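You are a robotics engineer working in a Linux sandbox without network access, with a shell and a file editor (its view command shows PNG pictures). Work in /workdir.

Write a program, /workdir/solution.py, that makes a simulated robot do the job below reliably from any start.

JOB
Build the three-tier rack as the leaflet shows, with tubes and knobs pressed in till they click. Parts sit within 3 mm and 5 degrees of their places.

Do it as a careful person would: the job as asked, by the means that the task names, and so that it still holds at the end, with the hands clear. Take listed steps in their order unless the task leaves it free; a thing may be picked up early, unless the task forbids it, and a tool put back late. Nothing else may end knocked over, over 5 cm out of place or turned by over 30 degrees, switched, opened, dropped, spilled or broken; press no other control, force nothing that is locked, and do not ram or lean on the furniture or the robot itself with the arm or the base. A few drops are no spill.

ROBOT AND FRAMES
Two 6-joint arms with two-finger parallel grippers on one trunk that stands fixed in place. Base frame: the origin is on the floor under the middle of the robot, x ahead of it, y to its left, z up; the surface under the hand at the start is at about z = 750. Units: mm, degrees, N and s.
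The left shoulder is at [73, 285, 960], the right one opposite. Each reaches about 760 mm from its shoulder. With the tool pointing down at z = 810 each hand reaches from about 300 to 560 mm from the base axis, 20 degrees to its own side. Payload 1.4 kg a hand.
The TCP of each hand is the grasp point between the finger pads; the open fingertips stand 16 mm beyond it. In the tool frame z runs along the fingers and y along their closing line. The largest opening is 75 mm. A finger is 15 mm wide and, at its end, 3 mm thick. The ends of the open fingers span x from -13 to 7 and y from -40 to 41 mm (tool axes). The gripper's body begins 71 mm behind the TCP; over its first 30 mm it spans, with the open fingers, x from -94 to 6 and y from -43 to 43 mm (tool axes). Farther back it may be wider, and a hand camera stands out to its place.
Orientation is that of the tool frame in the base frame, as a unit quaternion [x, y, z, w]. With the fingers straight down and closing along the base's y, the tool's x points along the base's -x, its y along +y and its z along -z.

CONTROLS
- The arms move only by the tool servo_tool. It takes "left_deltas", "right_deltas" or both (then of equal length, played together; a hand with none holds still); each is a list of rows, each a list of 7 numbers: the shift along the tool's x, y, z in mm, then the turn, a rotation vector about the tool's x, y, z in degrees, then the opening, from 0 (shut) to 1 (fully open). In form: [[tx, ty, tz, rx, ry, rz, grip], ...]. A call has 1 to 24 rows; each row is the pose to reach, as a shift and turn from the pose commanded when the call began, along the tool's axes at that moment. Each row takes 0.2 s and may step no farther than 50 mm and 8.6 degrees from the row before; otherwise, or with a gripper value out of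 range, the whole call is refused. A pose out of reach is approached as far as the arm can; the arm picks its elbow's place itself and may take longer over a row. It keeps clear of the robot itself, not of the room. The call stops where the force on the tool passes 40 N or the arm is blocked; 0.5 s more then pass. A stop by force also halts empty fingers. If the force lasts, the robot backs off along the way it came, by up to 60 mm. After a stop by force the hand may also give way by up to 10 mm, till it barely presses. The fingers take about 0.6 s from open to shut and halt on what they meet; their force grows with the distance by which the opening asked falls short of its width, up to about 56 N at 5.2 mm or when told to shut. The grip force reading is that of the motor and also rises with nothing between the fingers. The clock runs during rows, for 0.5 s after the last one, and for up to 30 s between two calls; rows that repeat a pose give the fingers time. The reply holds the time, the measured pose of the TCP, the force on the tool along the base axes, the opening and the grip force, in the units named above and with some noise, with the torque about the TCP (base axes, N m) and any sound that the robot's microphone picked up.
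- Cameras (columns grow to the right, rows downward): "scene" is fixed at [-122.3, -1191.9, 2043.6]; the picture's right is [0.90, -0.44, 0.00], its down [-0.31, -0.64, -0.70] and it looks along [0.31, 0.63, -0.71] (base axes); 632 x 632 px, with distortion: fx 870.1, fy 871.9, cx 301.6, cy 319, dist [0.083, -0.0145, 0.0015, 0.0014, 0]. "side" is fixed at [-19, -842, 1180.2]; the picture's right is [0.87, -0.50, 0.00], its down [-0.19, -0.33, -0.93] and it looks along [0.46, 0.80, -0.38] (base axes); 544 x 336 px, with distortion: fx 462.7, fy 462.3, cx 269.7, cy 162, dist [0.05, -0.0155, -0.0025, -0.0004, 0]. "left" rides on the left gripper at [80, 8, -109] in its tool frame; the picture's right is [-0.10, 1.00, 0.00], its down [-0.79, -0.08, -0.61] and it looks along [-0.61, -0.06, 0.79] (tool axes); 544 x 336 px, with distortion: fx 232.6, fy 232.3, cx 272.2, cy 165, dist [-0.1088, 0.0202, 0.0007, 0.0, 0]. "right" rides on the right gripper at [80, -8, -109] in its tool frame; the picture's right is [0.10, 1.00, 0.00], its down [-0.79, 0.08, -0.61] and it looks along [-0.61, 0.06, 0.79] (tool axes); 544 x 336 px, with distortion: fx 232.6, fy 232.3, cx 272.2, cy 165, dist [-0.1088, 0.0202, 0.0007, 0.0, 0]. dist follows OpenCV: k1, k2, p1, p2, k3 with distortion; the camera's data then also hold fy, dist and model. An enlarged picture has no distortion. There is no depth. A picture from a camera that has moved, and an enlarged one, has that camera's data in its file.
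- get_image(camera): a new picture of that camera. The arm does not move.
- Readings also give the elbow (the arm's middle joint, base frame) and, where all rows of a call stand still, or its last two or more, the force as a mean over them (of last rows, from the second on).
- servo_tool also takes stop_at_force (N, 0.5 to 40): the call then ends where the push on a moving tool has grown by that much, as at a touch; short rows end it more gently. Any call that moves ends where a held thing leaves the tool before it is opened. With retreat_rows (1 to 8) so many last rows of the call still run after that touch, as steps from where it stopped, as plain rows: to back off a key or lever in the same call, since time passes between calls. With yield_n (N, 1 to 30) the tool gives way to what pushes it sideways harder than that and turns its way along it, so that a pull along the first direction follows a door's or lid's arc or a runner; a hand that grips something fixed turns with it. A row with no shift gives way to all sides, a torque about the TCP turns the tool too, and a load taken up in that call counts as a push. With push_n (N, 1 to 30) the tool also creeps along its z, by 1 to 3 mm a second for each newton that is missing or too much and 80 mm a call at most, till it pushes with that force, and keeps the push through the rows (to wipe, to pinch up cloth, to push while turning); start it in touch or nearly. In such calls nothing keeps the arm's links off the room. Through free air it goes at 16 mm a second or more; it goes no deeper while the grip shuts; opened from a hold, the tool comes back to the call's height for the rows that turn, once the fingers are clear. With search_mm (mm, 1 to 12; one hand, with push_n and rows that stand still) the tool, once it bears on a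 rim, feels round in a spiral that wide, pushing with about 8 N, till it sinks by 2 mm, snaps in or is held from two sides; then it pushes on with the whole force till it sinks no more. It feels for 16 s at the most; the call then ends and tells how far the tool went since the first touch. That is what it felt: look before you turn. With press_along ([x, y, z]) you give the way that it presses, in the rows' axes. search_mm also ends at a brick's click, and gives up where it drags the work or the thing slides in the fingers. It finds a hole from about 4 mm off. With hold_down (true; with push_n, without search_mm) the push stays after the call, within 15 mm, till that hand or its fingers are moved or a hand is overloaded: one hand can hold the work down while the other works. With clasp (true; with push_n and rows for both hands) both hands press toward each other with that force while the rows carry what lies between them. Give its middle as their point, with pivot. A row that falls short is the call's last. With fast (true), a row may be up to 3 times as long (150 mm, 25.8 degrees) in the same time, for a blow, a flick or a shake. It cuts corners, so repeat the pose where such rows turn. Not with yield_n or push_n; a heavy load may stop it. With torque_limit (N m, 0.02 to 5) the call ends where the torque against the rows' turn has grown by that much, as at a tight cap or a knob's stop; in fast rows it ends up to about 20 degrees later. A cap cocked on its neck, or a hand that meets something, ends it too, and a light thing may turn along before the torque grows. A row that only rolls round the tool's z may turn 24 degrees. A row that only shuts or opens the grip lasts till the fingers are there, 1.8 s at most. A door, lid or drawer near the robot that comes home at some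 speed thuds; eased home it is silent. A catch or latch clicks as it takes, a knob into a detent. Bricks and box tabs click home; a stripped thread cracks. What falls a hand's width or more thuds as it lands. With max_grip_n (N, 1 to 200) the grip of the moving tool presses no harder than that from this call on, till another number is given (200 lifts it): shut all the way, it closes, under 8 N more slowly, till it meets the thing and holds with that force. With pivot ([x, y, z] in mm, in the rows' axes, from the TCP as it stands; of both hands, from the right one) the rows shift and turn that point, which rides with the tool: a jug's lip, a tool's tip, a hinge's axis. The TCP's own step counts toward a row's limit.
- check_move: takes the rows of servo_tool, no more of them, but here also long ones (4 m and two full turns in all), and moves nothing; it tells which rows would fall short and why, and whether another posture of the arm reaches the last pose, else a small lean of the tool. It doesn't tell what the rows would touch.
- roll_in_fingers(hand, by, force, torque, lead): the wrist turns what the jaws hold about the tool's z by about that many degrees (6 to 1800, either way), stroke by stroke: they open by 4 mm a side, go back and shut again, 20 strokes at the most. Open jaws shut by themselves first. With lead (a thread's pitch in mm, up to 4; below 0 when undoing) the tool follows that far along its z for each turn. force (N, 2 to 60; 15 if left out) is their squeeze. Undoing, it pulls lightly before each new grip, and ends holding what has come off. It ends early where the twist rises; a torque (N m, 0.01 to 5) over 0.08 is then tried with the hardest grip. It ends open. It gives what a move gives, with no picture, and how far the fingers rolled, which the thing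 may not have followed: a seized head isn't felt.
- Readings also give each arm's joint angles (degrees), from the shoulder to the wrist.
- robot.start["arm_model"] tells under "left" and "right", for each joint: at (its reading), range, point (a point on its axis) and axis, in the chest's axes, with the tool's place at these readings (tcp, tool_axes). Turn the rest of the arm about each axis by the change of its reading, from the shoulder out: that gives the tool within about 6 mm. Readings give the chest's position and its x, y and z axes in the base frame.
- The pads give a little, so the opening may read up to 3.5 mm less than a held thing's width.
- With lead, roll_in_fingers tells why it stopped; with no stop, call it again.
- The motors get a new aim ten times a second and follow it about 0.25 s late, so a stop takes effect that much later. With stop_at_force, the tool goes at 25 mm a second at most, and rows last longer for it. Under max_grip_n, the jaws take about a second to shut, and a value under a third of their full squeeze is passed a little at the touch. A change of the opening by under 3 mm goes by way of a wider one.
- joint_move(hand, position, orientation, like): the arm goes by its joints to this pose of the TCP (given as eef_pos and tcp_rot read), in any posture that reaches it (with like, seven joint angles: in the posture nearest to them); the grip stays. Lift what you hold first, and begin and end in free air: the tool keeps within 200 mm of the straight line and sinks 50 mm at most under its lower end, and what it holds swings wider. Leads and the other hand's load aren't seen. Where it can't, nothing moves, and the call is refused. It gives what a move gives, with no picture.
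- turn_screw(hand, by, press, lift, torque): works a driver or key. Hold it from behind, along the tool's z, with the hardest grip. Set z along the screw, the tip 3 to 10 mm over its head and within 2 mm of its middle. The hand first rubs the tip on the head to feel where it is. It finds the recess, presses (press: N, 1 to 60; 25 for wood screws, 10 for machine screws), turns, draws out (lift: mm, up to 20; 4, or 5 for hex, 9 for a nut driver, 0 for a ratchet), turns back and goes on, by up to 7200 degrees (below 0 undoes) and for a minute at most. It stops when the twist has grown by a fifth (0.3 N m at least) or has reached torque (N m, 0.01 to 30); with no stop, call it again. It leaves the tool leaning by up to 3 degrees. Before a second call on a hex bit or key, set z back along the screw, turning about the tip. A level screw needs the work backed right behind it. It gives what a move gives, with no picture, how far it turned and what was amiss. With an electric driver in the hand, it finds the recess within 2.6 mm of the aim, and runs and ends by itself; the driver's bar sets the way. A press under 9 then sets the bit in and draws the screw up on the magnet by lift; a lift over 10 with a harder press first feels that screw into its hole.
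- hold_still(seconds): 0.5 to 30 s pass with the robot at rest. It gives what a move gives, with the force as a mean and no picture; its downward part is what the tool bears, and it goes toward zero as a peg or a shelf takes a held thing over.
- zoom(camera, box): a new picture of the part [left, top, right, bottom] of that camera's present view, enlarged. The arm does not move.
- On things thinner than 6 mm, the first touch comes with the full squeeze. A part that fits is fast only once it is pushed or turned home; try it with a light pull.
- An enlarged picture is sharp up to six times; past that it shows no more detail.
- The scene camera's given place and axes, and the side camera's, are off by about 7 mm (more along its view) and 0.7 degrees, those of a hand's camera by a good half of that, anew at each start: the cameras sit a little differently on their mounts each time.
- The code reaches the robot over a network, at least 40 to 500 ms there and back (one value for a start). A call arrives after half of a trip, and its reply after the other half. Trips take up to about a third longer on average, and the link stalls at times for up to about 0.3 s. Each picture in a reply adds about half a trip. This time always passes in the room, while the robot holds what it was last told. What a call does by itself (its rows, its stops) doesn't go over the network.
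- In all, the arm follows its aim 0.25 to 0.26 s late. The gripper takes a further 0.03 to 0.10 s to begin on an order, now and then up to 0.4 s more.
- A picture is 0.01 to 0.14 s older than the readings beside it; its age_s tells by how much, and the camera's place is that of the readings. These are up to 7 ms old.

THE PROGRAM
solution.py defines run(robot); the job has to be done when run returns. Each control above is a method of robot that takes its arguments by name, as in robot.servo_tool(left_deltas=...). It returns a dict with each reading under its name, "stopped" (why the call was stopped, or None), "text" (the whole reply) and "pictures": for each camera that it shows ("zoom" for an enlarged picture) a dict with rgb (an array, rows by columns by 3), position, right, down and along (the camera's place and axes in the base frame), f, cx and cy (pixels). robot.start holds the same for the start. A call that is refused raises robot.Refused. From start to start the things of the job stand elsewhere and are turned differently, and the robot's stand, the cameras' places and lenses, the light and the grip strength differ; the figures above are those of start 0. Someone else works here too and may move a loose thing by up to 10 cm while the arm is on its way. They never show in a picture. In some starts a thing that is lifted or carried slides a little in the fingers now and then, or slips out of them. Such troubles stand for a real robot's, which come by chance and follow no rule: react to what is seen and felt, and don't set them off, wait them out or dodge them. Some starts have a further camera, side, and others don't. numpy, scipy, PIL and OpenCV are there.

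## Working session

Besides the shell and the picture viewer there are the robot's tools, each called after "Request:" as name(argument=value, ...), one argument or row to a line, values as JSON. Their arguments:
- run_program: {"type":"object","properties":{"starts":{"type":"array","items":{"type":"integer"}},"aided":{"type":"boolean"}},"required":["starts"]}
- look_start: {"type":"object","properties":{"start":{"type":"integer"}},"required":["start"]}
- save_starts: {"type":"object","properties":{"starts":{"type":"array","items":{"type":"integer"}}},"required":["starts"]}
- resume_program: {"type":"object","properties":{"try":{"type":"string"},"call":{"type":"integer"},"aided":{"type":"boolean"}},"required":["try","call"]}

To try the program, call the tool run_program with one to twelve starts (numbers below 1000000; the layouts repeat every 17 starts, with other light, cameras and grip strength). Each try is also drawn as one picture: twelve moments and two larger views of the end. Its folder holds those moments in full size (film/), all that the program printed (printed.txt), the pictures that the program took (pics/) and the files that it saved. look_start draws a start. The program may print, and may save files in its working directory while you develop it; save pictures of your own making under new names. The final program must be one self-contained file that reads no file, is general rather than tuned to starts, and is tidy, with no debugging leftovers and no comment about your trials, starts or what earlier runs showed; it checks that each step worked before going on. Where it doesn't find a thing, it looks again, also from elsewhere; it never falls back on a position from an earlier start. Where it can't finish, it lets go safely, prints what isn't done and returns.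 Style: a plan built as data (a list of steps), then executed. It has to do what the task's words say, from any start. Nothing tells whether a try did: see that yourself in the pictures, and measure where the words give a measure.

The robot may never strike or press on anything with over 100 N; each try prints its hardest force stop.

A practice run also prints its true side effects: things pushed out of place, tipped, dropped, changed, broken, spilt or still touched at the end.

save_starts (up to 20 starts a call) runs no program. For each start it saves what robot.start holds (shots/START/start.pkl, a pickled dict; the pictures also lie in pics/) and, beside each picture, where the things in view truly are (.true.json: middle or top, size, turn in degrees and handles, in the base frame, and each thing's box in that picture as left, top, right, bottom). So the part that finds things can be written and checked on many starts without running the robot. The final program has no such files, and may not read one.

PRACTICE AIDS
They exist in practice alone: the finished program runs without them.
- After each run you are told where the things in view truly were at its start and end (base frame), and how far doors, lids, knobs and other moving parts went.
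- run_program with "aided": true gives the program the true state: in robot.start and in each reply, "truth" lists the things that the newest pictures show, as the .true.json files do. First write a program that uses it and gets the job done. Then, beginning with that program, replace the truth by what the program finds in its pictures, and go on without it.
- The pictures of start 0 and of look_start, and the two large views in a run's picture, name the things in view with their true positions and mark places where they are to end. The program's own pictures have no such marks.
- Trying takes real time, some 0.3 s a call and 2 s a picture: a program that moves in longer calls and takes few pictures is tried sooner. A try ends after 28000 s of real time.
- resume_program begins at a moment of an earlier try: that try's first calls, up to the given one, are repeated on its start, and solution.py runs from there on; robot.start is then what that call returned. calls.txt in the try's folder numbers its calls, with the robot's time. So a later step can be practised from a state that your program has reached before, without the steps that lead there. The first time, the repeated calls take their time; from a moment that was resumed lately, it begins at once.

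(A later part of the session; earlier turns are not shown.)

```bash
cd /workdir && cat src/a_head.py src/b_frames.py src/c_shapes.py src/c_tkinds.py
```

```text
"""Build the three-tier rack of the leaflet with two soft arms.

The hand cameras find the parts by fitting their known outlines to the pictures.
One hand carries a part while both cameras watch it being lined up with its seat.
Lengths are in mm, angles in degrees, forces in N; a pose is a 4 x 4 matrix.
"""
import contextlib
import itertools
import math
from collections import namedtuple

import cv2
import numpy as np
from scipy.linalg import block_diag
from scipy.optimize import least_squares
from scipy.sparse.csgraph import dijkstra
from scipy.spatial import ConvexHull, KDTree
from scipy.spatial.transform import Rotation

TABLE = 750.0
RAD = math.pi / 180
UP = np.array([0.0, 0.0, 1.0])


class Trouble(Exception):
    """Something did not work out; the step that met it looks again and starts over."""


# ---------------------------------------------------------------- poses

def move(x=0.0, y=0.0, z=0.0):
    return np.array([[1, 0, 0, x], [0, 1, 0, y], [0, 0, 1, z], [0, 0, 0, 1.0]])


def rx(angle):
    c, s = math.cos(angle * RAD), math.sin(angle * RAD)
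    return np.array([[1, 0, 0, 0], [0, c, -s, 0], [0, s, c, 0], [0, 0, 0, 1]])


def ry(angle):
    c, s = math.cos(angle * RAD), math.sin(angle * RAD)
    return np.array([[c, 0, s, 0], [0, 1, 0, 0], [-s, 0, c, 0], [0, 0, 0, 1]])


def rz(angle):
    c, s = math.cos(angle * RAD), math.sin(angle * RAD)
    return np.array([[c, -s, 0, 0], [s, c, 0, 0], [0, 0, 1, 0], [0, 0, 0, 1]])


def make_pose(axes, origin):
    pose = np.eye(4)
    pose[:3, :3], pose[:3, 3] = axes, origin
    return pose


def inv(pose):
    return make_pose(pose[:3, :3].T, -pose[:3, :3].T @ pose[:3, 3])


def apply(pose, points):
    return np.asarray(points, float) @ pose[:3, :3].T + pose[:3, 3]


def nudge(pose, change):
    """Shift a pose by change[:3] and turn it about its own origin by the rotation vector change[3:]."""
    turn = cv2.Rodrigues(np.asarray(change[3:], float) * RAD)[0]
    return make_pose(turn @ pose[:3, :3], pose[:3, 3] + change[:3])


def offset(pose, base):
    """The change that nudges base into pose."""
    turn = Rotation.from_matrix(pose[:3, :3] @ base[:3, :3].T).as_rotvec(degrees=True)
    return np.r_[pose[:3, 3] - base[:3, 3], turn]


def norm(vector):
    return np.linalg.norm(vector, axis=-1)


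def bearing(vector):
    return math.atan2(vector[1], vector[0]) / RAD


def angle_between(a, b):
    return math.acos(np.clip(a @ b / (norm(a) * norm(b)), -1, 1)) / RAD


def excess(value, limit, unit):
    return (np.maximum(value - limit, 0) / unit) ** 2


def spread(*sigmas):
    return np.diag(np.square(np.array(sigmas, float)))


def pointing(heading, lean):
    """Tool axes with the fingers down, leaning towards the heading and closing across it."""
    return rz(heading) @ ry(180 - lean)


# ---------------------------------------------------------------- kinematics

JOINT_LOW = np.array([-148, -88, 30, -88, 2, -118.0])
JOINT_HIGH = np.array([148, 118, 160, 88, 178, 118.0])
UPPER_ARM, FOREARM, FOREARM_BEND = 264.0, math.hypot(60, 245), math.atan2(60, 245)
WRIST_TO_TOOL = move(44, 0, 166.3)


def arm_base(side):
    """side is +1 for the left arm and -1 for the right one."""
    return np.array([60.0, 300.0 * side, 960.0])


def chain(side, q):
    """The frames of the six joints, and last that of the tool."""
    links = (move(*arm_base(side)) @ rz(-side * q[0]), move(x=20) @ ry(q[1]), move(z=UPPER_ARM) @ ry(q[2]),
             move(-60, 0, 245) @ ry(q[3]), move(z=74) @ rx(-side * q[4]), ry(q[5]), rx(90 * side) @ WRIST_TO_TOOL)
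    return list(itertools.accumulate(links, np.matmul))


def forward(side, q):
    return chain(side, q)[-1]


def jacobian(side, q):
    """How the tool shifts (mm) and turns (degrees) for each degree of each joint."""
    f = chain(side, q)
    axes = np.array([-side * f[0][:3, 2], f[1][:3, 1], f[2][:3, 1], f[3][:3, 1], -side * f[4][:3, 0], f[5][:3, 1]])
    levers = f[6][:3, 3] - np.array([joint[:3, 3] for joint in f[:6]])
    return np.vstack([np.cross(axes, levers).T * RAD, axes.T])


def inverse(side, pose):
    """The joint angles for a tool pose, or None where it is too far away."""
    x, y, z = pose[:3, 3] - pose[:3, :3] @ WRIST_TO_TOOL[:3, 3] - arm_base(side)
    heading = math.atan2(y, x)
    local = rz(-heading / RAD) @ pose
    lean = math.atan2(local[0, 2], local[2, 2]) % math.tau
    out, up = math.hypot(x, y) - 20 - 74 * math.sin(lean), z - 74 * math.cos(lean)
    cosine = (out ** 2 + up ** 2 - UPPER_ARM ** 2 - FOREARM ** 2) / (2 * UPPER_ARM * FOREARM)
    if abs(cosine) > 1:
        return None
    bend = math.acos(cosine)
    shoulder = math.atan2(out, up) - math.atan2(FOREARM * math.sin(bend), UPPER_ARM + FOREARM * cosine)
    elbow = bend + FOREARM_BEND
    swing = math.acos(min(1.0, max(-1.0, -side * local[1, 2])))
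    roll = math.atan2(-side * local[1, 0], local[1, 1])
    return np.array([-side * heading, shoulder, elbow, lean - shoulder - elbow, swing, roll]) / RAD


def joint_room(q):
    """Degrees left to the nearest end of a joint's range."""
    return -90.0 if q is None else min((q - JOINT_LOW).min(), (JOINT_HIGH - q).min())


# ---------------------------------------------------------------- shapes of the parts and of the gripper

class Solid:
    """A convex body, kept as corners, as points halfway between them and as a fixed number of bounding planes."""
    PLANES = 16

    def __init__(self, corners):
        self.corners = np.array(corners, float)
        planes = np.unique(ConvexHull(self.corners).equations.round(4), axis=0)
        self.planes = planes[np.arange(self.PLANES) % len(planes)]
        self.middle = self.corners.mean(0)
        self.radius = norm(self.corners - self.middle).max()
        self.skin = np.array([(a + b) / 2 for a, b in itertools.combinations_with_replacement(self.corners, 2)])


def box(*extents):
    return list(itertools.product(*extents))


def arc(radius, z, centre=(0, 0), count=12, start=0, sweep=360):
    a = np.linspace(start, start + sweep, count + 1) * RAD
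    return np.c_[centre[0] + radius * np.cos(a), centre[1] + radius * np.sin(a), np.full(count + 1, float(z))]


def rounded_rectangle(half_x, half_y, radius, z):
    corners = [arc(radius, z, (sx * (half_x - radius), sy * (half_y - radius)), 4, 90 * i, 90)
               for i, (sx, sy) in enumerate(((1, 1), (-1, 1), (-1, -1), (1, -1)))]
    return np.vstack(corners + [corners[0][:1]])


class Shape:
    """Sharp edges, round sides whose outline depends on the viewpoint, and solids that hide and collide."""

    def __init__(self, spacing):
        self.spacing = spacing
        self.points, self.tangents = np.zeros((0, 3)), np.zeros((0, 3))
        self.sides, self.solids = [], []

    def line(self, corners, spacing=None):
        corners = np.array(corners, float)
        legs = np.diff(corners, axis=0)
        ends = np.r_[0, np.cumsum(norm(legs))]
        count = max(1, round(ends[-1] / (spacing or self.spacing)))
        along = (np.arange(count) + 0.5) * ends[-1] / count
        leg = np.searchsorted(ends, along) - 1
        tangents = legs[leg] / norm(legs[leg])[:, None]
        self.points = np.vstack([self.points, corners[leg] + tangents * (along - ends[leg])[:, None]])
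        self.tangents = np.vstack([self.tangents, tangents])

    def circle(self, radius, z, centre=(0, 0), count=20):
        ring = arc(radius, z, centre, count)[:-1]
        self.points = np.vstack([self.points, ring])
        self.tangents = np.vstack([self.tangents, np.cross(UP, ring - [*centre, z]) / radius])

    def round_side(self, centre, low, high, count, quadrant=None):
        """low and high are (radius, z); with a quadrant it is only the rounded corner of a box."""
        self.sides.append((np.array(centre, float), low, high, count, quadrant))
        if quadrant is None:
            self.solid(np.vstack([arc(*low, centre)[:-1], arc(*high, centre)[:-1]]))

    def solid(self, corners):
        self.solids.append(Solid(corners))

    def walls(self, half_x, half_y, thickness, bottom, top):
        for s in (1, -1):
            self.solid(box((s * (half_x - thickness), s * half_x), (3.5 - half_y, half_y - 3.5), (bottom, top)))
            self.solid(box((3.5 - half_x, half_x - 3.5), (s * (half_y - thickness), s * half_y), (bottom, top)))
        self.solid(box((2 - half_x, half_x - 2), (2 - half_y, half_y - 2), (bottom, bottom + 3)))

    def edges(self, eye):
        """Points on all edges as they run for this eye, hidden or not, and their tangents."""
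        points, tangents = [self.points], [self.tangents]
        for centre, (r0, z0), (r1, z1), count, quadrant in self.sides:
            towards = eye[:2] - centre
            cosine = (r0 + (r1 - r0) * (eye[2] - z0) / (z1 - z0)) / norm(towards)
            for sign in (1, -1) if abs(cosine) < 1 else ():
                a = math.atan2(towards[1], towards[0]) + sign * math.acos(cosine)
                out = np.array([math.cos(a), math.sin(a)])
                if quadrant is None or (out * quadrant).min() > 0:
                    start, run = np.r_[centre + r0 * out, z0], np.r_[(r1 - r0) * out, z1 - z0]
                    points.append(start + np.outer((np.arange(count) + 0.5) / count, run))
                    tangents.append(np.tile(run / norm(run), (count, 1)))
        return np.vstack(points), np.vstack(tangents)

    def finish(self):
        """Derive the corners, some points inside (for colour) and a cloud of points all over (for collisions)."""
        self.corners = np.vstack([solid.corners for solid in self.solids])
        self.middle = (self.corners.min(0) + self.corners.max(0)) / 2
        self.radius = norm(self.corners - self.middle).max()
        self.bounds = Solid(box(*zip(self.corners.min(0), self.corners.max(0))))
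        cloud, chance = [self.corners], np.random.default_rng(0)
        for solid in self.solids:
            count = round(ConvexHull(solid.corners).area / 120) + 1
            cloud.append(chance.dirichlet(np.full(len(solid.corners), 0.15), count) @ solid.corners)
        inside = self.middle + 0.85 * (np.vstack(cloud[1:]) - self.middle)
        self.inside = inside[np.linspace(0, len(inside) - 1, 30).astype(int)]
        cloud = np.vstack(cloud + [self.points])
        self.cloud = cloud[np.unique(np.round(cloud / 5), axis=0, return_index=True)[1]]
        return self


POSTS = [(85.5 * sx, 39.0 * sy) for sx in (1, -1) for sy in (1, -1)]
TRAY_HEIGHT, FOOT_HEIGHT, TUBE_LENGTH, PIN_LENGTH, STUB_LENGTH = 38.0, 8.0, 75.0, 12.0, 14.0


def tray_shape(feet):
    """The origin is level with the tops of the posts; x is the long way."""
    shape = Shape(4)
    shape.line(rounded_rectangle(74.8, 54.8, 6.3, -0.45))
    shape.line(rounded_rectangle(72.2, 52.2, 3.7, -0.45))
    shape.line(rounded_rectangle(74.8, 54.8, 6.3, -36.7))
    shape.walls(74.8, 54.8, 2.6, -TRAY_HEIGHT, -0.45)
    for post in POSTS:
        shape.round_side(post, (11.5, -TRAY_HEIGHT), (11.5, 0), 8)
        shape.circle(11.5, 0, post, 24)
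        shape.circle(11.5, -TRAY_HEIGHT, post, 16)
        shape.circle(6.5, 0, post, 16)
        if feet:
            shape.round_side(post, (10, -TRAY_HEIGHT - FOOT_HEIGHT), (10, -TRAY_HEIGHT), 1)
        sx, sy = np.sign(post)
        for x in (2.7 * sx, 5.3 * sx):
            shape.line([(x, 47.2 * sy, -32), (x, 47.2 * sy, -5.4)])
        shape.solid(box((2.7 * sx, 5.3 * sx), (47.2 * sy, 52.2 * sy), (-TRAY_HEIGHT, -3.4)))
    return shape.finish()


def stub(shape):
    shape.round_side((0, 0), (4.9, 1 - STUB_LENGTH), (4.9, 0), 6)
    shape.circle(4.9, 1 - STUB_LENGTH, count=16)


def tube_shape():
    """The origin is where the white body meets the stub below it."""
    shape = Shape(3)
    stub(shape)
    shape.round_side((0, 0), (7, 0), (7, TUBE_LENGTH), 24)
    shape.circle(7, 0, count=24)
    shape.circle(7, TUBE_LENGTH, count=24)
    shape.round_side((0, 0), (4, TUBE_LENGTH), (4, TUBE_LENGTH + 9.8), 4)
    shape.round_side((0, 0), (4, TUBE_LENGTH + 9.8), (2.4, TUBE_LENGTH + PIN_LENGTH), 1)
    shape.circle(2.4, TUBE_LENGTH + PIN_LENGTH, count=8)
    return shape.finish()


def knob_shape():
    """The origin is where the head meets the stub below it."""
    shape = Shape(2)
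    stub(shape)
    shape.round_side((0, 0), (9, 0), (9, 13.7), 8)
    shape.round_side((0, 0), (9, 13.7), (6.1, 18), 3)
    shape.circle(9, 0, count=24)
    shape.circle(6.1, 18, count=16)
    return shape.finish()


def divider_shape():
    """The origin is the middle of the flat lower edge; y is the long way."""
    shape = Shape(3)
    half = [(48.1, 0), (51, 4.2), (51, 32), (22, 46)]
    contour = half + [(-y, z) for y, z in half[::-1]]
    for x in (1.9, -1.9):
        shape.line([(x, y, z) for y, z in contour + contour[:1]])
    for y, z in contour:
        shape.line([(1.9, y, z), (-1.9, y, z)], 2)
    shape.solid([(x, y, z) for x in (1.9, -1.9) for y, z in contour])
    return shape.finish()


def cup_shape():
    """The origin is the middle of the bottom; the hook is on the side of +x."""
    shape = Shape(2.5)
    shape.line(rounded_rectangle(20, 23, 4.6, 44.7))
    shape.line(rounded_rectangle(17.5, 20.5, 2.1, 44.7))
    shape.line(rounded_rectangle(20, 23, 4.6, 1.2))
    shape.walls(20, 23, 2.5, 0, 44.7)
    for sx, sy in itertools.product((1, -1), repeat=2):
        shape.round_side((15.4 * sx, 18.4 * sy), (4.6, 2), (4.6, 43.7), 14, (sx, sy))
    for y in (16, -16):
        shape.line([(17.4, y, 47.9), (28, y, 47.9), (28, y, 33.2), (25.3, y, 33.2), (25.3, y, 45.3), (20, y, 45.3)], 2)
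    for x, z in ((17.4, 47.9), (28, 47.9), (28, 33.2)):
        shape.line([(x, -16, z), (x, 16, z)])
    shape.solid(box((17.4, 28), (-16, 16), (45.3, 47.9)))
    shape.solid(box((25.3, 28), (-16, 16), (33.2, 47.9)))
    return shape.finish()


FINGER = [Solid([(x, y, z) for x, z, thickness in corners for y in (0, thickness)]) for corners in (
    [(6.5, 12.8, 2.5), (-7, 15.6, 2.5), (-32, -16, 6.3), (7.7, -16, 6.3)],
    [(-32, -16, 6.3), (7.7, -16, 6.3), (-76, -64, 26), (8, -64, 26)])]
HAND_BODY = [Solid(box((-94, 7), (-45, 45), (-101, -62))), Solid(box((-85, -5), (-38, 38), (-205, -101))),
             Solid(box((-5, 95), (-20, 20), (-150, -125)))]
CAMERA_BODY = Solid(apply(move(92, 0, -124) @ ry(-38), box((-15, 15), (-23, 23), (-15, 15))))


def finger_poses(opening):
    return [move(y=opening / 2), move(y=-opening / 2) @ np.diag([1.0, -1, 1, 1])]


def fingers_shape(opening):
    """The outline of the fingers as their own camera sees them."""
    shape = Shape(2)
    for pose in finger_poses(opening):
        shape.line(apply(pose, [(8, 21.5, -52.6), (7.7, 6.2, -15.6), (6.5, 2, 12.8), (6.5, 0, 12.8),
                                (-7, 0, 15.6), (-36.5, 0.75, -22)]))
    return shape


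def gripper_solids(opening):
    """The gripper as (solid, pose in the tool frame), fingers first."""
    fingers = [(solid, pose) for pose in finger_poses(opening) for solid in FINGER]
    return fingers + [(solid, np.eye(4)) for solid in HAND_BODY + [CAMERA_BODY]]


# ---------------------------------------------------------------- the kinds of part, how to grasp them, and the plan

Colour = namedtuple("Colour", "tint leeway shade")      # log(red / green), log(blue / green); lightness against the table
Grasp = namedtuple("Grasp", "pose width opening release cost")  # the tool in the part's frame; openings to come and go with
Fall = namedtuple("Fall", "pose spans")     # a way to lie; (turn from its axis, point, width) for each way to span it then
Step = namedtuple("Step", "action kind tier needed", defaults=[True])   # a method of Builder; the tier that the part goes onto

LEANS = (-8, 2, 12, 21, 26, 31, 37, 44)
TIER = TRAY_HEIGHT + TUBE_LENGTH
TABLE_COLOUR = Colour((0, 0), (0.13, 0.15), (0.5, 9))


def pinch(point, heading, lean, width, opening, reach=8.0, cost=0.0, release=None):
    """A grasp that has this point of the part between the pads, so far beyond the TCP."""
    pose = move(*point) @ pointing(heading, lean) @ move(z=-reach)
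    return Grasp(pose, width, opening, release or opening, cost + ((lean - 22) / 16) ** 2)


def tray_grasps():
    walls = [((73.5 * s, y, -20), 90) for s in (1, -1) for y in (0, 14, -14)]
    walls += [((x, 53.5 * s, -20), 0) for s in (1, -1) for x in (32, -32, 50, -50)]
    return [pinch(point, heading + turn, lean, 3, 24, cost=(math.hypot(*point[:2]) - 60) / 40 + abs(point[1] * heading) / 2500)
            for point, heading in walls for turn in (0, 180) for lean in LEANS]


def divider_grasps():
    return [pinch((0, 0, 31), heading, lean, 4, 22) for heading in (90, -90) for lean in LEANS]


def tube_grasps():
    return [pinch((0, 0, 54), heading, lean, 14, 34, reach=3) for heading in range(0, 360, 20) for lean in LEANS]


def knob_grasps():
    return [pinch((0, 0, 13.5), heading, lean, 18, opening, cost=(36 - opening) / 8)
            for heading in range(0, 360, 20) for lean in LEANS for opening in (36, 28)]


def cup_grasps():
    """By the wall opposite the hook, with the inner finger kept in the middle of the opening, or across both sides."""
    leans = (*LEANS, 50)
    by_wall = [pinch((-18.75, 0.24 * (lean - 26) * s, 36), 90 * s, lean, 2.5, 22, release=12) for s in (1, -1) for lean in leans]
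    return by_wall + [pinch((x, 0, 36), heading, lean, 46, 64, cost=-x / 15, release=54)
                      for x in (0, -15) for heading in (0, 180) for lean in leans]


def laid(shape, pose):
    """The same attitude with the axis along x, the middle over the origin and the lowest point on the ground."""
    axes = rz(-bearing(pose[:3, 2])) @ make_pose(pose[:3, :3], 0)
    x, y, _ = apply(axes, shape.middle)
    return move(-x, -y, -apply(axes, shape.corners)[:, 2].min()) @ axes


def lying_grasps(fall):
    """Grasps that just clear the ground. With the greatest lean the hand can turn the part upright and stay clear of it."""
    grasps = []
    for (turn, point, width), side, lean in itertools.product(fall.spans, (0, 180), (2, 12, 21, 31, 38, 45)):
        if turn == 0 or abs(fall.pose[2, 2]) < 0.25:
            point = apply(fall.pose, point)
            reach = max(6, 16 - (point[2] - 1.5 - 7 * math.sin(lean * RAD)) / math.cos(lean * RAD))
            grasps.append(pinch(point, turn + side, lean, width, width + 20, reach, turn / 45 - excess(lean, 22, 18)))
    return [grasp._replace(pose=inv(fall.pose) @ grasp.pose) for grasp in grasps]


class Kind:
    """What is known of one kind of part.

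    period: the turn about its z after which it looks the same (0 if round).
    stand: the height of its origin over what it stands on.
    seats: its places in the frame of its tier's tray.
    entry, depth, leeway: the points that enter first, how far they go in, and how far off they may be in x and y.
    cell, shortlist: the spacing of the places where it is looked for, and how many of them are tried.
    wobble: by how much it may be tilted as it stands.
    aside: how far beside its seat it is lined up, where the cameras see it better.
    lookalikes: turns after which it could be mistaken for itself.
    falls: (tilt, roll, spans) for the ways in which it may lie once it has fallen over.
    ground: the height over the table of what it stands on, and how sure that is.
    """

    def __init__(self, name, shape, colour, count, grasps, period, stand, weight, seats, entry, depth, leeway,
                 clicks=False, cell=5, shortlist=700, wobble=1.0, aside=0.0, lookalikes=(), falls=(), ground=(4, 5)):
        self.name, self.shape, self.colour, self.count, self.grasps = name, shape, colour, count, grasps
        self.period, self.stand, self.weight, self.seats = period, stand, weight, seats
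        self.entry, self.depth, self.leeway, self.clicks = np.array(entry, float), depth, np.array(leeway), clicks
        self.cell, self.shortlist, self.wobble, self.aside = cell, shortlist, wobble, aside
        self.lookalikes, self.ground = [np.eye(4), *lookalikes], ground
        self.falls = [Fall(laid(shape, ry(tilt) @ rz(roll)), spans) for tilt, roll, spans in falls]
        self.convincing = 0.5 + 3 / shape.radius    # small outlines fit by chance more easily

    def twins(self):
        """The turns about its z that leave it the same."""
        return [rz(angle) for angle in range(0, 360, self.period or 20)]

    def postures(self, step, fall=None):
        """Its poses on the table, every so many degrees: standing, or lying in one way."""
        pose, period = (fall.pose, 360) if fall else (move(z=self.stand), self.period or 1)
        return [rz(angle) @ pose for angle in range(0, period, step)]


def tray_kind(name, colour, feet=False):
    return Kind(name, tray_shape(feet), colour, 1, tray_grasps(), 180, TRAY_HEIGHT + FOOT_HEIGHT * feet, 1.0,
                [move(z=TIER)], [(*post, -TRAY_HEIGHT) for post in POSTS], PIN_LENGTH, (1.3, 1.3), cell=7, shortlist=350,
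                wobble=2.5)


GREEN = tray_kind("green tray", Colour((-0.28, -0.17), (0.2, 0.16), (0.2, 9)), feet=True)
PINK = tray_kind("pink tray", Colour((0.52, 0.14), (0.3, 0.16), (0.2, 9)))
CREAM = tray_kind("cream tray", Colour((0.04, -0.2), (0.09, 0.14), (0.4, 9)))
TRAYS = [GREEN, PINK, CREAM]
DIVIDER = Kind("divider", divider_shape(), Colour((0.22, -1.3), (0.2, 0.65), (0.2, 9)), 3, divider_grasps(), 180, 0.0, 0.2,
               [move(z=3 - TRAY_HEIGHT)], [(0, 49, 0), (0, -49, 0)], 31.6, (0.7, 1.8), cell=4, ground=(8.5, 1))
TUBE = Kind("tube", tube_shape(), Colour((0, 0), (0.14, 0.16), (0.55, 9)), 8, tube_grasps(), 0, STUB_LENGTH + 4, 0.2,
            [move(*post) for post in POSTS], [(0, 0, -STUB_LENGTH)], STUB_LENGTH, (1.0, 1.0), True, 4, 30000,
            falls=[(90, 0, [(0, (0, 0, 48), 14)])])
KNOB = Kind("knob", knob_shape(), Colour((-0.02, 0.05), (0.16, 0.2), (0.1, 0.75)), 4, knob_grasps(), 0, STUB_LENGTH, 0.1,
            [move(*post) for post in POSTS], [(0, 0, -STUB_LENGTH)], STUB_LENGTH, (1.0, 1.0), True, 3, 30000,
            falls=[(90, 0, [(0, (0, 0, 5.5), 18), (90, (0, 0, 2), 32)])])
CUP = Kind("cup", cup_shape(), Colour((-0.45, 0.38), (0.35, 0.28), (0.05, 9)), 2, cup_grasps(), 360, 0.0, 0.25,
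           [rz(angle) @ move(-96.2, 0, -45.3) for angle in (0, 180)], [(26.6, 16, 33.2), (26.6, -16, 33.2)], 12.1, (1.0, 1.5),
           cell=4, shortlist=300, wobble=6.0, aside=24.0, lookalikes=[rz(90), rz(180), rz(270)],
           falls=[(90, 180, [(0, (0, 0, 34), 46)]), (76.5, 0, [(0, (0, 0, 34), 46)]),
                  (90, 90, [(0, (4, 0, 38), 48)]), (90, 270, [(0, (4, 0, 38), 48)])])
KINDS = [*TRAYS, CUP, DIVIDER, TUBE, KNOB]

PLAN = [
    Step("clear_site", CUP, 2, needed=False), Step("clear_site", KNOB, 2, needed=False),
    Step("found_rack", GREEN, 0),                                           # leaflet, step 1
    Step("lay_ready", CUP, 2, needed=False), Step("lay_ready", KNOB, 2, needed=False),
    Step("fill_seat", DIVIDER, 0), *[Step("fill_seat", TUBE, 0)] * 4,       # step 2
    Step("fill_seat", PINK, 0),                                             # step 3
    Step("fill_seat", DIVIDER, 1), *[Step("fill_seat", TUBE, 1)] * 4,       # step 4
    Step("fill_seat", CREAM, 1),                                            # step 5
    Step("fill_seat", DIVIDER, 2), *[Step("fill_seat", KNOB, 2)] * 4,       # step 6
    *[Step("fill_seat", CUP, 2)] * 2,                                       # step 7
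]
```

```bash
cd /workdir && cat src/e_arm.py src/f_room.py
```

```text
# ---------------------------------------------------------------- moving an arm

FULL_OPENING = 75.0
STIFFNESS = np.array([80, 80, 80, 10, 10, 10.0])          # N m / rad
FRICTION_LAG = np.array([0.27, 0.7, 0.4, 0.5, 0.43, 0.33])  # degrees by which a moving joint trails its command
RUN_UP = np.array([1.0, 1.5, 1.2, 1.4, 1.4, 1.4])
MOST_TRIM = 2.0
JOINT_DOUBT = spread(0.2, 0.1, 0.1, 0.15, 0.15, 0.15)
BIAS_DOUBT = np.array([1.2, 0.6, 0.7, 2.8, 2.8, 2.8])
FOOTING_DOUBT = np.array([3.5, 3.0, 2.0, 0.4, 0.6, 0.01])


def camera_pose(picture):
    left, _, right = np.linalg.svd(np.array([picture["right"], picture["down"], picture["along"]]).T)
    return make_pose(left @ right, picture["position"])


class Arm:
    """One arm. Joint angles and poses are the true ones; bias is what the readings lack."""

    def __init__(self, robot, name):
        self.robot, self.name, self.side = robot, name, 1 if name == "left" else -1
        self.bias, self.calibrated = np.zeros(6), False
        self.footing = np.eye(4)                # how the arm's base is off
        self.correction = np.eye(4)             # that, and what the last look found amiss in this posture
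        self.way, self.trim = np.ones(6), np.zeros(6)
        self.hand, self.held, self.grasp, self.heard = Node(np.eye(4), None), None, None, False
        self.grip, self.balance, self.setbacks = FULL_OPENING, None, []
        picture = robot.start["pictures"].get(name) or robot.get_image(camera=name)["pictures"][name]
        self.lens = Lens(picture)
        self.read(robot.start)
        self.nominal_mount = self.mount = inv(self.hand.pose) @ camera_pose(picture)
        self.aim, self.command = self.q, None

    # ---- readings

    def read(self, reply):
        """Take the joint angles from a reply; its pose of the tool makes them finer."""
        angles = np.delete(np.array(reply[self.name + "_joint angles"], float), 2)
        pose = make_pose(Rotation.from_quat(reply[self.name + "_tcp_rot"]).as_matrix(), reply[self.name + "_eef_pos"])
        rates = jacobian(self.side, angles)
        weighted = rates.T / np.array([0.1, 0.1, 0.1, 0.05, 0.05, 0.05]) ** 2
        error = offset(pose, forward(self.side, angles))
        self.opening = float(reply[self.name + "_opening"])
        self.note(angles + np.linalg.solve(weighted @ rates + np.eye(6) / 0.035 ** 2, weighted @ error))

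    def note(self, reading):
        self.reading, self.q = reading, reading + self.bias
        rates = jacobian(self.side, self.q)
        doubt = JOINT_DOUBT if self.calibrated else spread(*BIAS_DOUBT)
        self.hand.pose = self.pose_at(self.q)
        self.hand.cov = rates @ doubt @ rates.T + spread(1.2, 1.2, 1.2, 0.2, 0.2, 0.2)

    def pose_at(self, q):
        return self.correction @ forward(self.side, q)

    def reach(self, pose):
        return inverse(self.side, inv(self.correction) @ pose)

    def joints(self, pose):
        q = self.reach(pose)
        if q is None or joint_room(q - self.bias) < 0:
            raise Trouble(f"the {self.name} hand cannot reach that far")
        return q

    def trust_look(self):
        self.correction = self.hand.pose @ inv(forward(self.side, self.q))

    def forget_look(self):
        self.correction, self.trim = self.footing, np.zeros(6)
        self.note(self.reading)

    @contextlib.contextmanager
    def heading_for(self, pose):
        """Note a pose of the tool at which, or on the way to which, something goes wrong."""
        self.forget_look()
        try:
            yield
        except Trouble:
            self.setbacks.append(pose)
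            raise

    def setbacks_near(self, pose):
        return sum(norm(change[:3]) < 25 and norm(change[3:]) < 25 for other in self.setbacks for change in [offset(other, pose)])

    def solids(self):
        return [(solid, self.hand.pose @ pose) for solid, pose in gripper_solids(self.opening)]

    def photograph(self, points=None):
        """A picture of the whole view, or enlarged on these points."""
        if points is None:
            picture = self.robot.get_image(camera=self.name)["pictures"][self.name]
        else:
            size = self.lens.size
            pixels = np.clip(self.lens.pixels(apply(inv(self.hand.pose @ self.mount), points)), 0, size)
            half = size / 2 * np.clip((np.ptp(pixels, axis=0) / size).max(), 1 / 5.5, 0.9)
            middle = np.clip((pixels.min(0) + pixels.max(0)) / 2, half, size - half)
            frame = [int(round(v)) for v in (*(middle - half), *(middle + half))]
            picture = self.robot.zoom(camera=self.name, box=frame)["pictures"]["zoom"]
        reading = inverse(self.side, camera_pose(picture) @ inv(self.nominal_mount))
        self.note(self.reading if reading is None else reading)
        return picture

    # ---- commands

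    def take_command(self):
        """Give the arm an absolute command where it stands, so that the next rows start from a known pose."""
        self.command, self.aim = self.reading, self.q
        pose = forward(self.side, self.command)
        with contextlib.suppress(self.robot.Refused):
            self.read(self.robot.joint_move(hand=self.name, position=pose[:3, 3].tolist(),
                                            orientation=Rotation.from_matrix(pose[:3, :3]).as_quat().tolist(),
                                            like=np.insert(self.command, 2, 0).tolist()))

    def give(self, q, force, point):
        """How far the joints give when the tool exerts this force at this point."""
        wrench = np.r_[force, np.cross(point - self.pose_at(q)[:3, 3], force) * RAD]
        return jacobian(self.side, q).T @ wrench / (1000 * STIFFNESS * RAD ** 2)

    def command_for(self, q):
        command = q - self.bias + FRICTION_LAG * self.way + self.trim
        if self.held:
            middle = apply(self.pose_at(q) @ self.held.pose, self.held.shape.middle)
            command += self.give(q, self.held.kind.weight * UP, middle)
        return command

    def send(self, commands):
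        """Play joint commands, one a row, as calls of servo_tool."""
        if self.command is None:
            self.take_command()
        commands = list(commands)
        while commands:
            base, rows, last = inv(forward(self.side, self.command)), [], self.command
            while commands and len(rows) < 24:
                row = offset(base @ forward(self.side, commands[0]), np.eye(4))
                step = row - (rows[-1] if rows else 0)
                if norm(row[3:]) > 120:
                    break
                if norm(step[:3]) > 48 or norm(step[3:]) > 8.2:
                    commands.insert(0, (last + commands[0]) / 2)
                else:
                    rows.append(row)
                    last = commands.pop(0)
            if not rows:
                commands.insert(0, (last + commands[0]) / 2)
                continue
            grip = min(1.0, self.grip / FULL_OPENING)
            reply = self.robot.servo_tool(**{self.name + "_deltas": [[*row.tolist(), grip] for row in rows]})
            self.command = last
            self.read(reply)
            self.heard |= "snap" in str(reply.get("heard"))
            short = "out of reach" in reply["text"]
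            if reply["stopped"] or short and norm((forward(self.side, last) - forward(self.side, self.reading))[:3, 3]) > 12:
                self.command, self.aim, self.trim = None, self.q, np.zeros(6)
                raise Trouble(reply["stopped"] or f"the {self.name} arm cannot follow")
            if short:
                self.take_command()

    def follow(self, path, pace=40.0, hold=0):
        """Go through joint postures at about pace mm a row, easing in and out, and ahead of the joints' friction."""
        path = np.array([self.aim, *path])
        lengths = [max(norm(d[:3]) / pace, norm(d[3:]) / min(7, pace / 2), 1e-6)
                   for a, b in zip(path, path[1:]) for d in [jacobian(self.side, (a + b) / 2) @ (b - a)]]
        marks = np.r_[0, np.cumsum(lengths)]
        count = math.ceil(marks[-1]) + (2 if marks[-1] > 1.5 else 0)
        speeds = np.minimum(np.minimum(np.arange(1, count + 1) / 2, np.arange(count, 0, -1) / 3), 1)
        commands, turned_at = [], path[0].copy()
        for mark in np.cumsum(speeds) / speeds.sum() * marks[-1]:
            q = np.array([np.interp(mark, marks, column) for column in path.T])
            turned_at = np.where((q - turned_at) * self.way > 0, q, turned_at)
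            self.way = np.where((q - turned_at) * self.way < -0.12, -self.way, self.way)
            commands.append(self.command_for(q))
        self.send(commands + commands[-1:] * hold)
        self.aim = path[-1]

    def line(self, start, end):
        change = offset(end, start)
        count = math.ceil(max(norm(change[:3]) / 15, norm(change[3:]) / 4, 1e-6))
        return [self.joints(nudge(start, change * k / count)) for k in range(1, count + 1)]

    def slide(self, *poses, pace=12.0):
        """Go to each pose in a straight line."""
        poses = [self.pose_at(self.aim), *poses]
        self.follow([q for a, b in zip(poses, poses[1:]) for q in self.line(a, b)], pace)

    def miss(self):
        """From where the tool is to where it was sent."""
        return offset(self.pose_at(self.aim), self.hand.pose)

    def settle(self, tolerance):
        """Work off what friction and sag have left."""
        for _ in range(3):
            if norm(self.miss()[:3]) < tolerance:
                return
            if norm(self.miss()[:3]) > 10:
                raise Trouble(f"something holds the {self.name} hand back")
            error = self.aim - self.q
            off = np.abs(error) > 0.1
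            same = np.sign(error) == self.way
            self.trim = np.clip(self.trim + off * np.where(same, 1, 0.3) * error, -MOST_TRIM, MOST_TRIM)
            self.way = np.where(off, np.sign(error), self.way)
            self.send([self.command_for(self.aim)] * 2)

    def run_up(self, pose, rise=12.0):
        """Come to a pose from above, each joint always from the same side, which makes friction repeat."""
        q = self.joints(pose)
        back = self.joints(move(z=rise) @ pose) - q
        back[[0, 4, 5]] = -1e-3
        start = q + np.sign(back) * np.maximum(np.abs(back), RUN_UP * min(1, rise / 12))
        here = self.pose_at(self.aim)
        self.follow([self.joints(move(z=max(0, pose[2, 3] + rise / 2 - here[2, 3])) @ here), start, start], 14)
        self.follow([q], 5)
        self.trim = np.clip(self.trim + 0.7 * np.clip(self.aim - self.q, -1.5, 1.5), -MOST_TRIM, MOST_TRIM)

    def sink(self, direction, depth):
        """Go on from a run-up by this shift, with no joint starting or turning back for any other reason."""
        pose = self.pose_at(self.q)
        steps = [self.joints(move(*direction * d) @ pose) - self.q for d in np.linspace(0, depth, math.ceil(depth / 2.5) + 1)[1:]]
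        self.aim = self.aim + steps[-1]
        self.send([self.command + step for step in steps])

    def push(self, force, point):
        """Press at a point where the tool stands, winding up each joint by just what it will give."""
        command = self.reading + self.give(self.q, force, point)
        self.send(np.linspace(self.command, command, 5)[[1, 2, 3, 4, 4]])

    def relax(self):
        """Stay where the tool is and take the force off."""
        self.aim = self.q
        self.send([self.reading] if self.command is None else np.linspace(self.command, self.reading, 4)[1:])

    def rise(self, height):
        """Go straight up by this much, or as far as the arm can."""
        start = self.pose_at(self.aim)
        for z in np.arange(height, 0, -5):
            q = self.reach(move(z=z) @ start)
            if q is not None and joint_room(q - self.bias) > 1:
                return self.slide(move(z=z) @ start)

    # ---- holding

    def set_grip(self, opening):
        self.grip = opening
        if self.command is None:
            self.take_command()
        self.send([self.command] * 2)

    def take(self, part, grasp):
        """Shut the fingers on a part. Says whether they met something of its width."""
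        tool, self.grasp = part.world() @ grasp.pose, grasp
        self.set_grip(0)
        if not self.holds():
            self.set_grip(grasp.opening)
            return False
        slip = offset(inv(tool) @ self.hand.pose, np.eye(4)) * [1, 0, 1, 0, 1, 0]
        part.set_held(self.hand, inv(grasp.pose @ nudge(np.eye(4), slip)))
        self.held = part
        self.relax()
        return True

    def holds(self):
        return 0.35 * self.grasp.width < self.opening < self.grasp.width + 2.5

    def check_hold(self):
        if not self.holds():
            raise Trouble(f"the {self.held.kind.name} slipped out of the fingers")

    def hold(self):
        """The grasp as it is now."""
        return self.grasp._replace(pose=inv(self.held.pose))

    def load(self):
        return self.held and (self.held.shape, self.held.pose)

    def let_go(self):
        self.relax()
        part, self.held = self.held, None
        part.set_loose(part.world())
        self.set_grip(self.grasp.release)


# ---------------------------------------------------------------- keeping clear of things

HAND_SPHERES = np.array([(-44, 0, -125, 50), (-44, 0, -80, 68), (-20, 0, -40, 50), (0, 0, 0, 28), (45, 0, -135, 25),
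                         (92, 0, -124, 30)], float)
GUARD_SPHERES = np.array([(100, 0, -129, 27)] + [(x, y * s, z, radius) for s in (1, -1) for x, y, z, radius in (
    (-15, 20, -22, 53), (-60, 42, -72, 58), (-22, 43, -55, 59))], float)
TUCKED = [(240, 1000, 25), (330, 1060, 32), (330, 1130, 45), (420, 1110, 45)]   # out from the arm's base, height, lean
ROOMY = 18.0
LEVERS = np.array([7, 7, 6, 4.5, 4, 3])     # mm by which a degree of each joint moves the hand


def posture(side, inward, out, height, lean):
    """Joint angles with the tool in the arm's own plane, which is turned inward by so many degrees."""
    heading = -side * inward
    return inverse(side, move(*(arm_base(side)[:2] + out * rz(heading)[:2, 0]), height) @ pointing(heading, lean))


def arm_spheres(side, q):
    """Spheres (x, y, z, radius) round the links, and round the hand."""
    frames = chain(side, q)
    shoulder, elbow, wrist, roll = (frame[:3, 3] for frame in frames[1:5])
    centres = np.vstack([np.linspace(shoulder, elbow, 4), np.linspace(elbow, wrist, 5)[1:], roll])
    return (np.c_[centres, [55] * 7 + [60, 68]],
            np.c_[apply(frames[-1], HAND_SPHERES[:, :3]), HAND_SPHERES[:, 3]])


def sphere_gap(some, others):
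    return (norm(some[:, None, :3] - others[None, :, :3]) - some[:, None, 3] - others[None, :, 3]).min()


def solid_gap(solid, points):
    """A lower bound of the distance from each point to the solid."""
    return (points @ solid.planes[:, :3].T + solid.planes[:, 3]).max(1)


def guard_gap(side, reading, opening):
    """The robot refuses to bring some generous spheres round the hand near its own stand."""
    centres = GUARD_SPHERES[:, :3] + np.outer((0, 1, 0, 0, -1, 0, 0), (0, opening / 2, 0))
    beyond = apply(forward(side, reading), centres)[:, ::2] - (140, 848)
    return (norm(np.maximum(beyond, 0)) - GUARD_SPHERES[:, 3]).min() - 3


def furniture(block_places):
    """What stands round the work, as solids to keep out of, for the block of tubes at any of these places."""
    trolley = box((52, 500), (705, 1400), (TABLE, 1500))
    leaflet = box((120, 500), (105, 545), (TABLE,)) + box((275, 500), (105, 545), (TABLE + 310,))
    laundry = box((-15, 500), (-600, -180), (TABLE, TABLE + 150))
    return [Solid([np.add(corner, (*place, 0)) for corner in corners for place in block_places])
            for corners in (trolley, leaflet, laundry)]


class Room(namedtuple("Room", "cloud floor furniture bystander")):
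    """Obstacles: a cloud of points over a floor, the furniture, and the spheres of an arm that stands by."""

    def bounds_gap(self, points):
        """Distance to the floor, to the furniture and to the robot's own stand."""
        x, z = points[:, 0], points[:, 2]
        return min((z - self.floor).min(), np.maximum(x - 115, z - 1010).min(),
                   *(solid_gap(solid, points).min() for solid in self.furniture))

    def clearance(self, arm, q, opening, load=None):
        """The least distance of the hand from anything; load is (shape, pose in the tool frame)."""
        tool = arm.pose_at(q)
        pieces = gripper_solids(opening)
        links, hand = arm_spheres(arm.side, q)
        gaps = [40.0, guard_gap(arm.side, q - arm.bias, opening), sphere_gap(np.vstack([links[-2:], hand]), links[:3]) + 10,
                self.bounds_gap(apply(tool, np.vstack([apply(pose, solid.skin) for solid, pose in pieces])))]
        gaps += [(solid_gap(solid, links[:, :3]) - links[:, 3]).min() for solid in self.furniture]
        if load:
            pieces.append((load[0].bounds, load[1]))
            gaps.append(self.bounds_gap(apply(tool @ load[1], load[0].bounds.skin)))
        if self.bystander is not None:
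            gaps.append(sphere_gap(np.vstack([links, hand]), self.bystander) - 10)
            if load:
                centres = apply(inv(tool @ load[1]), self.bystander[:, :3])
                gaps.append((solid_gap(load[0].bounds, centres) - self.bystander[:, 3]).min() - 10)
        local = apply(inv(tool), self.cloud)
        local = local[(local * local).sum(1) < 270 ** 2]
        for solid, pose in pieces:
            rays = local - apply(pose, solid.middle)
            near = local[(rays * rays).sum(1) < (solid.radius + 30) ** 2]
            if len(near):
                gaps.append(solid_gap(solid, apply(inv(pose), near)).min())
        tall = self.cloud[self.cloud[:, 2] > links[5:, 2].min() - 100][::3]
        if len(tall):
            gaps.append(sphere_gap(links[5:], np.c_[tall, np.zeros(len(tall))]))
        return min(gaps)

    def route(self, arm, goal, opening, load):
        """A short and clear way to a posture, or None."""
        ends, chance = [arm.aim, goal], np.random.default_rng(0)
        tight = [self.clearance(arm, q, opening, load) for q in ends]

        def clear(q):
            need = min([ROOMY] + [gap - 2 + 0.12 * norm((q - end) * LEVERS) for gap, end in zip(tight, ends)])
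            return self.clearance(arm, q, opening, load) >= need

        stops, legs = list(ends), {}
        for batch in waypoints(arm.side, ends, chance):
            stops += [q for q in batch if joint_room(q) > 2 and clear(q)]
            cost = norm((np.array(stops)[:, None] - stops) * LEVERS) + 25
            while len(legs) < 1500:
                for (i, j), passable in legs.items():
                    cost[i, j] = cost[j, i] = cost[i, j] * passable
                onward, way = dijkstra(cost, indices=1, return_predecessors=True)[1], [0]
                while way[-1] not in (1, -9999):
                    way.append(onward[way[-1]])
                if way[-1] != 1:
                    break
                for i, j in zip(way, way[1:]):
                    if (i, j) not in legs:
                        between = np.linspace(stops[i], stops[j], int(cost[i, j] / 15) + 2)[1:-1]
                        legs[i, j] = all(clear(q) for q in chance.permutation(between))
                if all(legs[leg] for leg in zip(way, way[1:])):
                    return [stops[i] for i in way[1:]]
        return None


def waypoints(side, ends, chance):
    """Batches of postures to go by: first the ends raised or drawn in, then ever more at random."""
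    raised = [inverse(side, move(z=rise) @ forward(side, q)) for q in ends for rise in (35, 80, 130)]
    yield raised + [np.r_[q[0], posture(side, 0, *tuck)[1:4], wrist]
                    for q in ends for tuck in TUCKED for wrist in (q[4:], (90, 0))]
    low, high = np.min(ends, 0) - 30, np.max(ends, 0) + 30
    for _ in range(5):
        planes = [posture(side, 0, *chance.uniform((150, 880, 0), (520, 1250, 80))) for _ in range(30)]
        batch = [np.r_[q[0], plane[1:4], q[4:]] for plane in planes if plane is not None for q in [chance.uniform(low, high)]]
        yield batch + [q + chance.normal(size=6) * size / LEVERS for q in ends for size in np.linspace(15, 90, 12)]


def strain(q):
    """How awkward a posture is; infinite where it can't be taken."""
    room = joint_room(q)
    if room < 5:
        return math.inf
    return ((q[4] - 90) / 40) ** 2 + (q[5] / 75) ** 2 + (max(0, 16 - room) / 9) ** 2 + (max(0, q[0] - 62) / 6) ** 2
```

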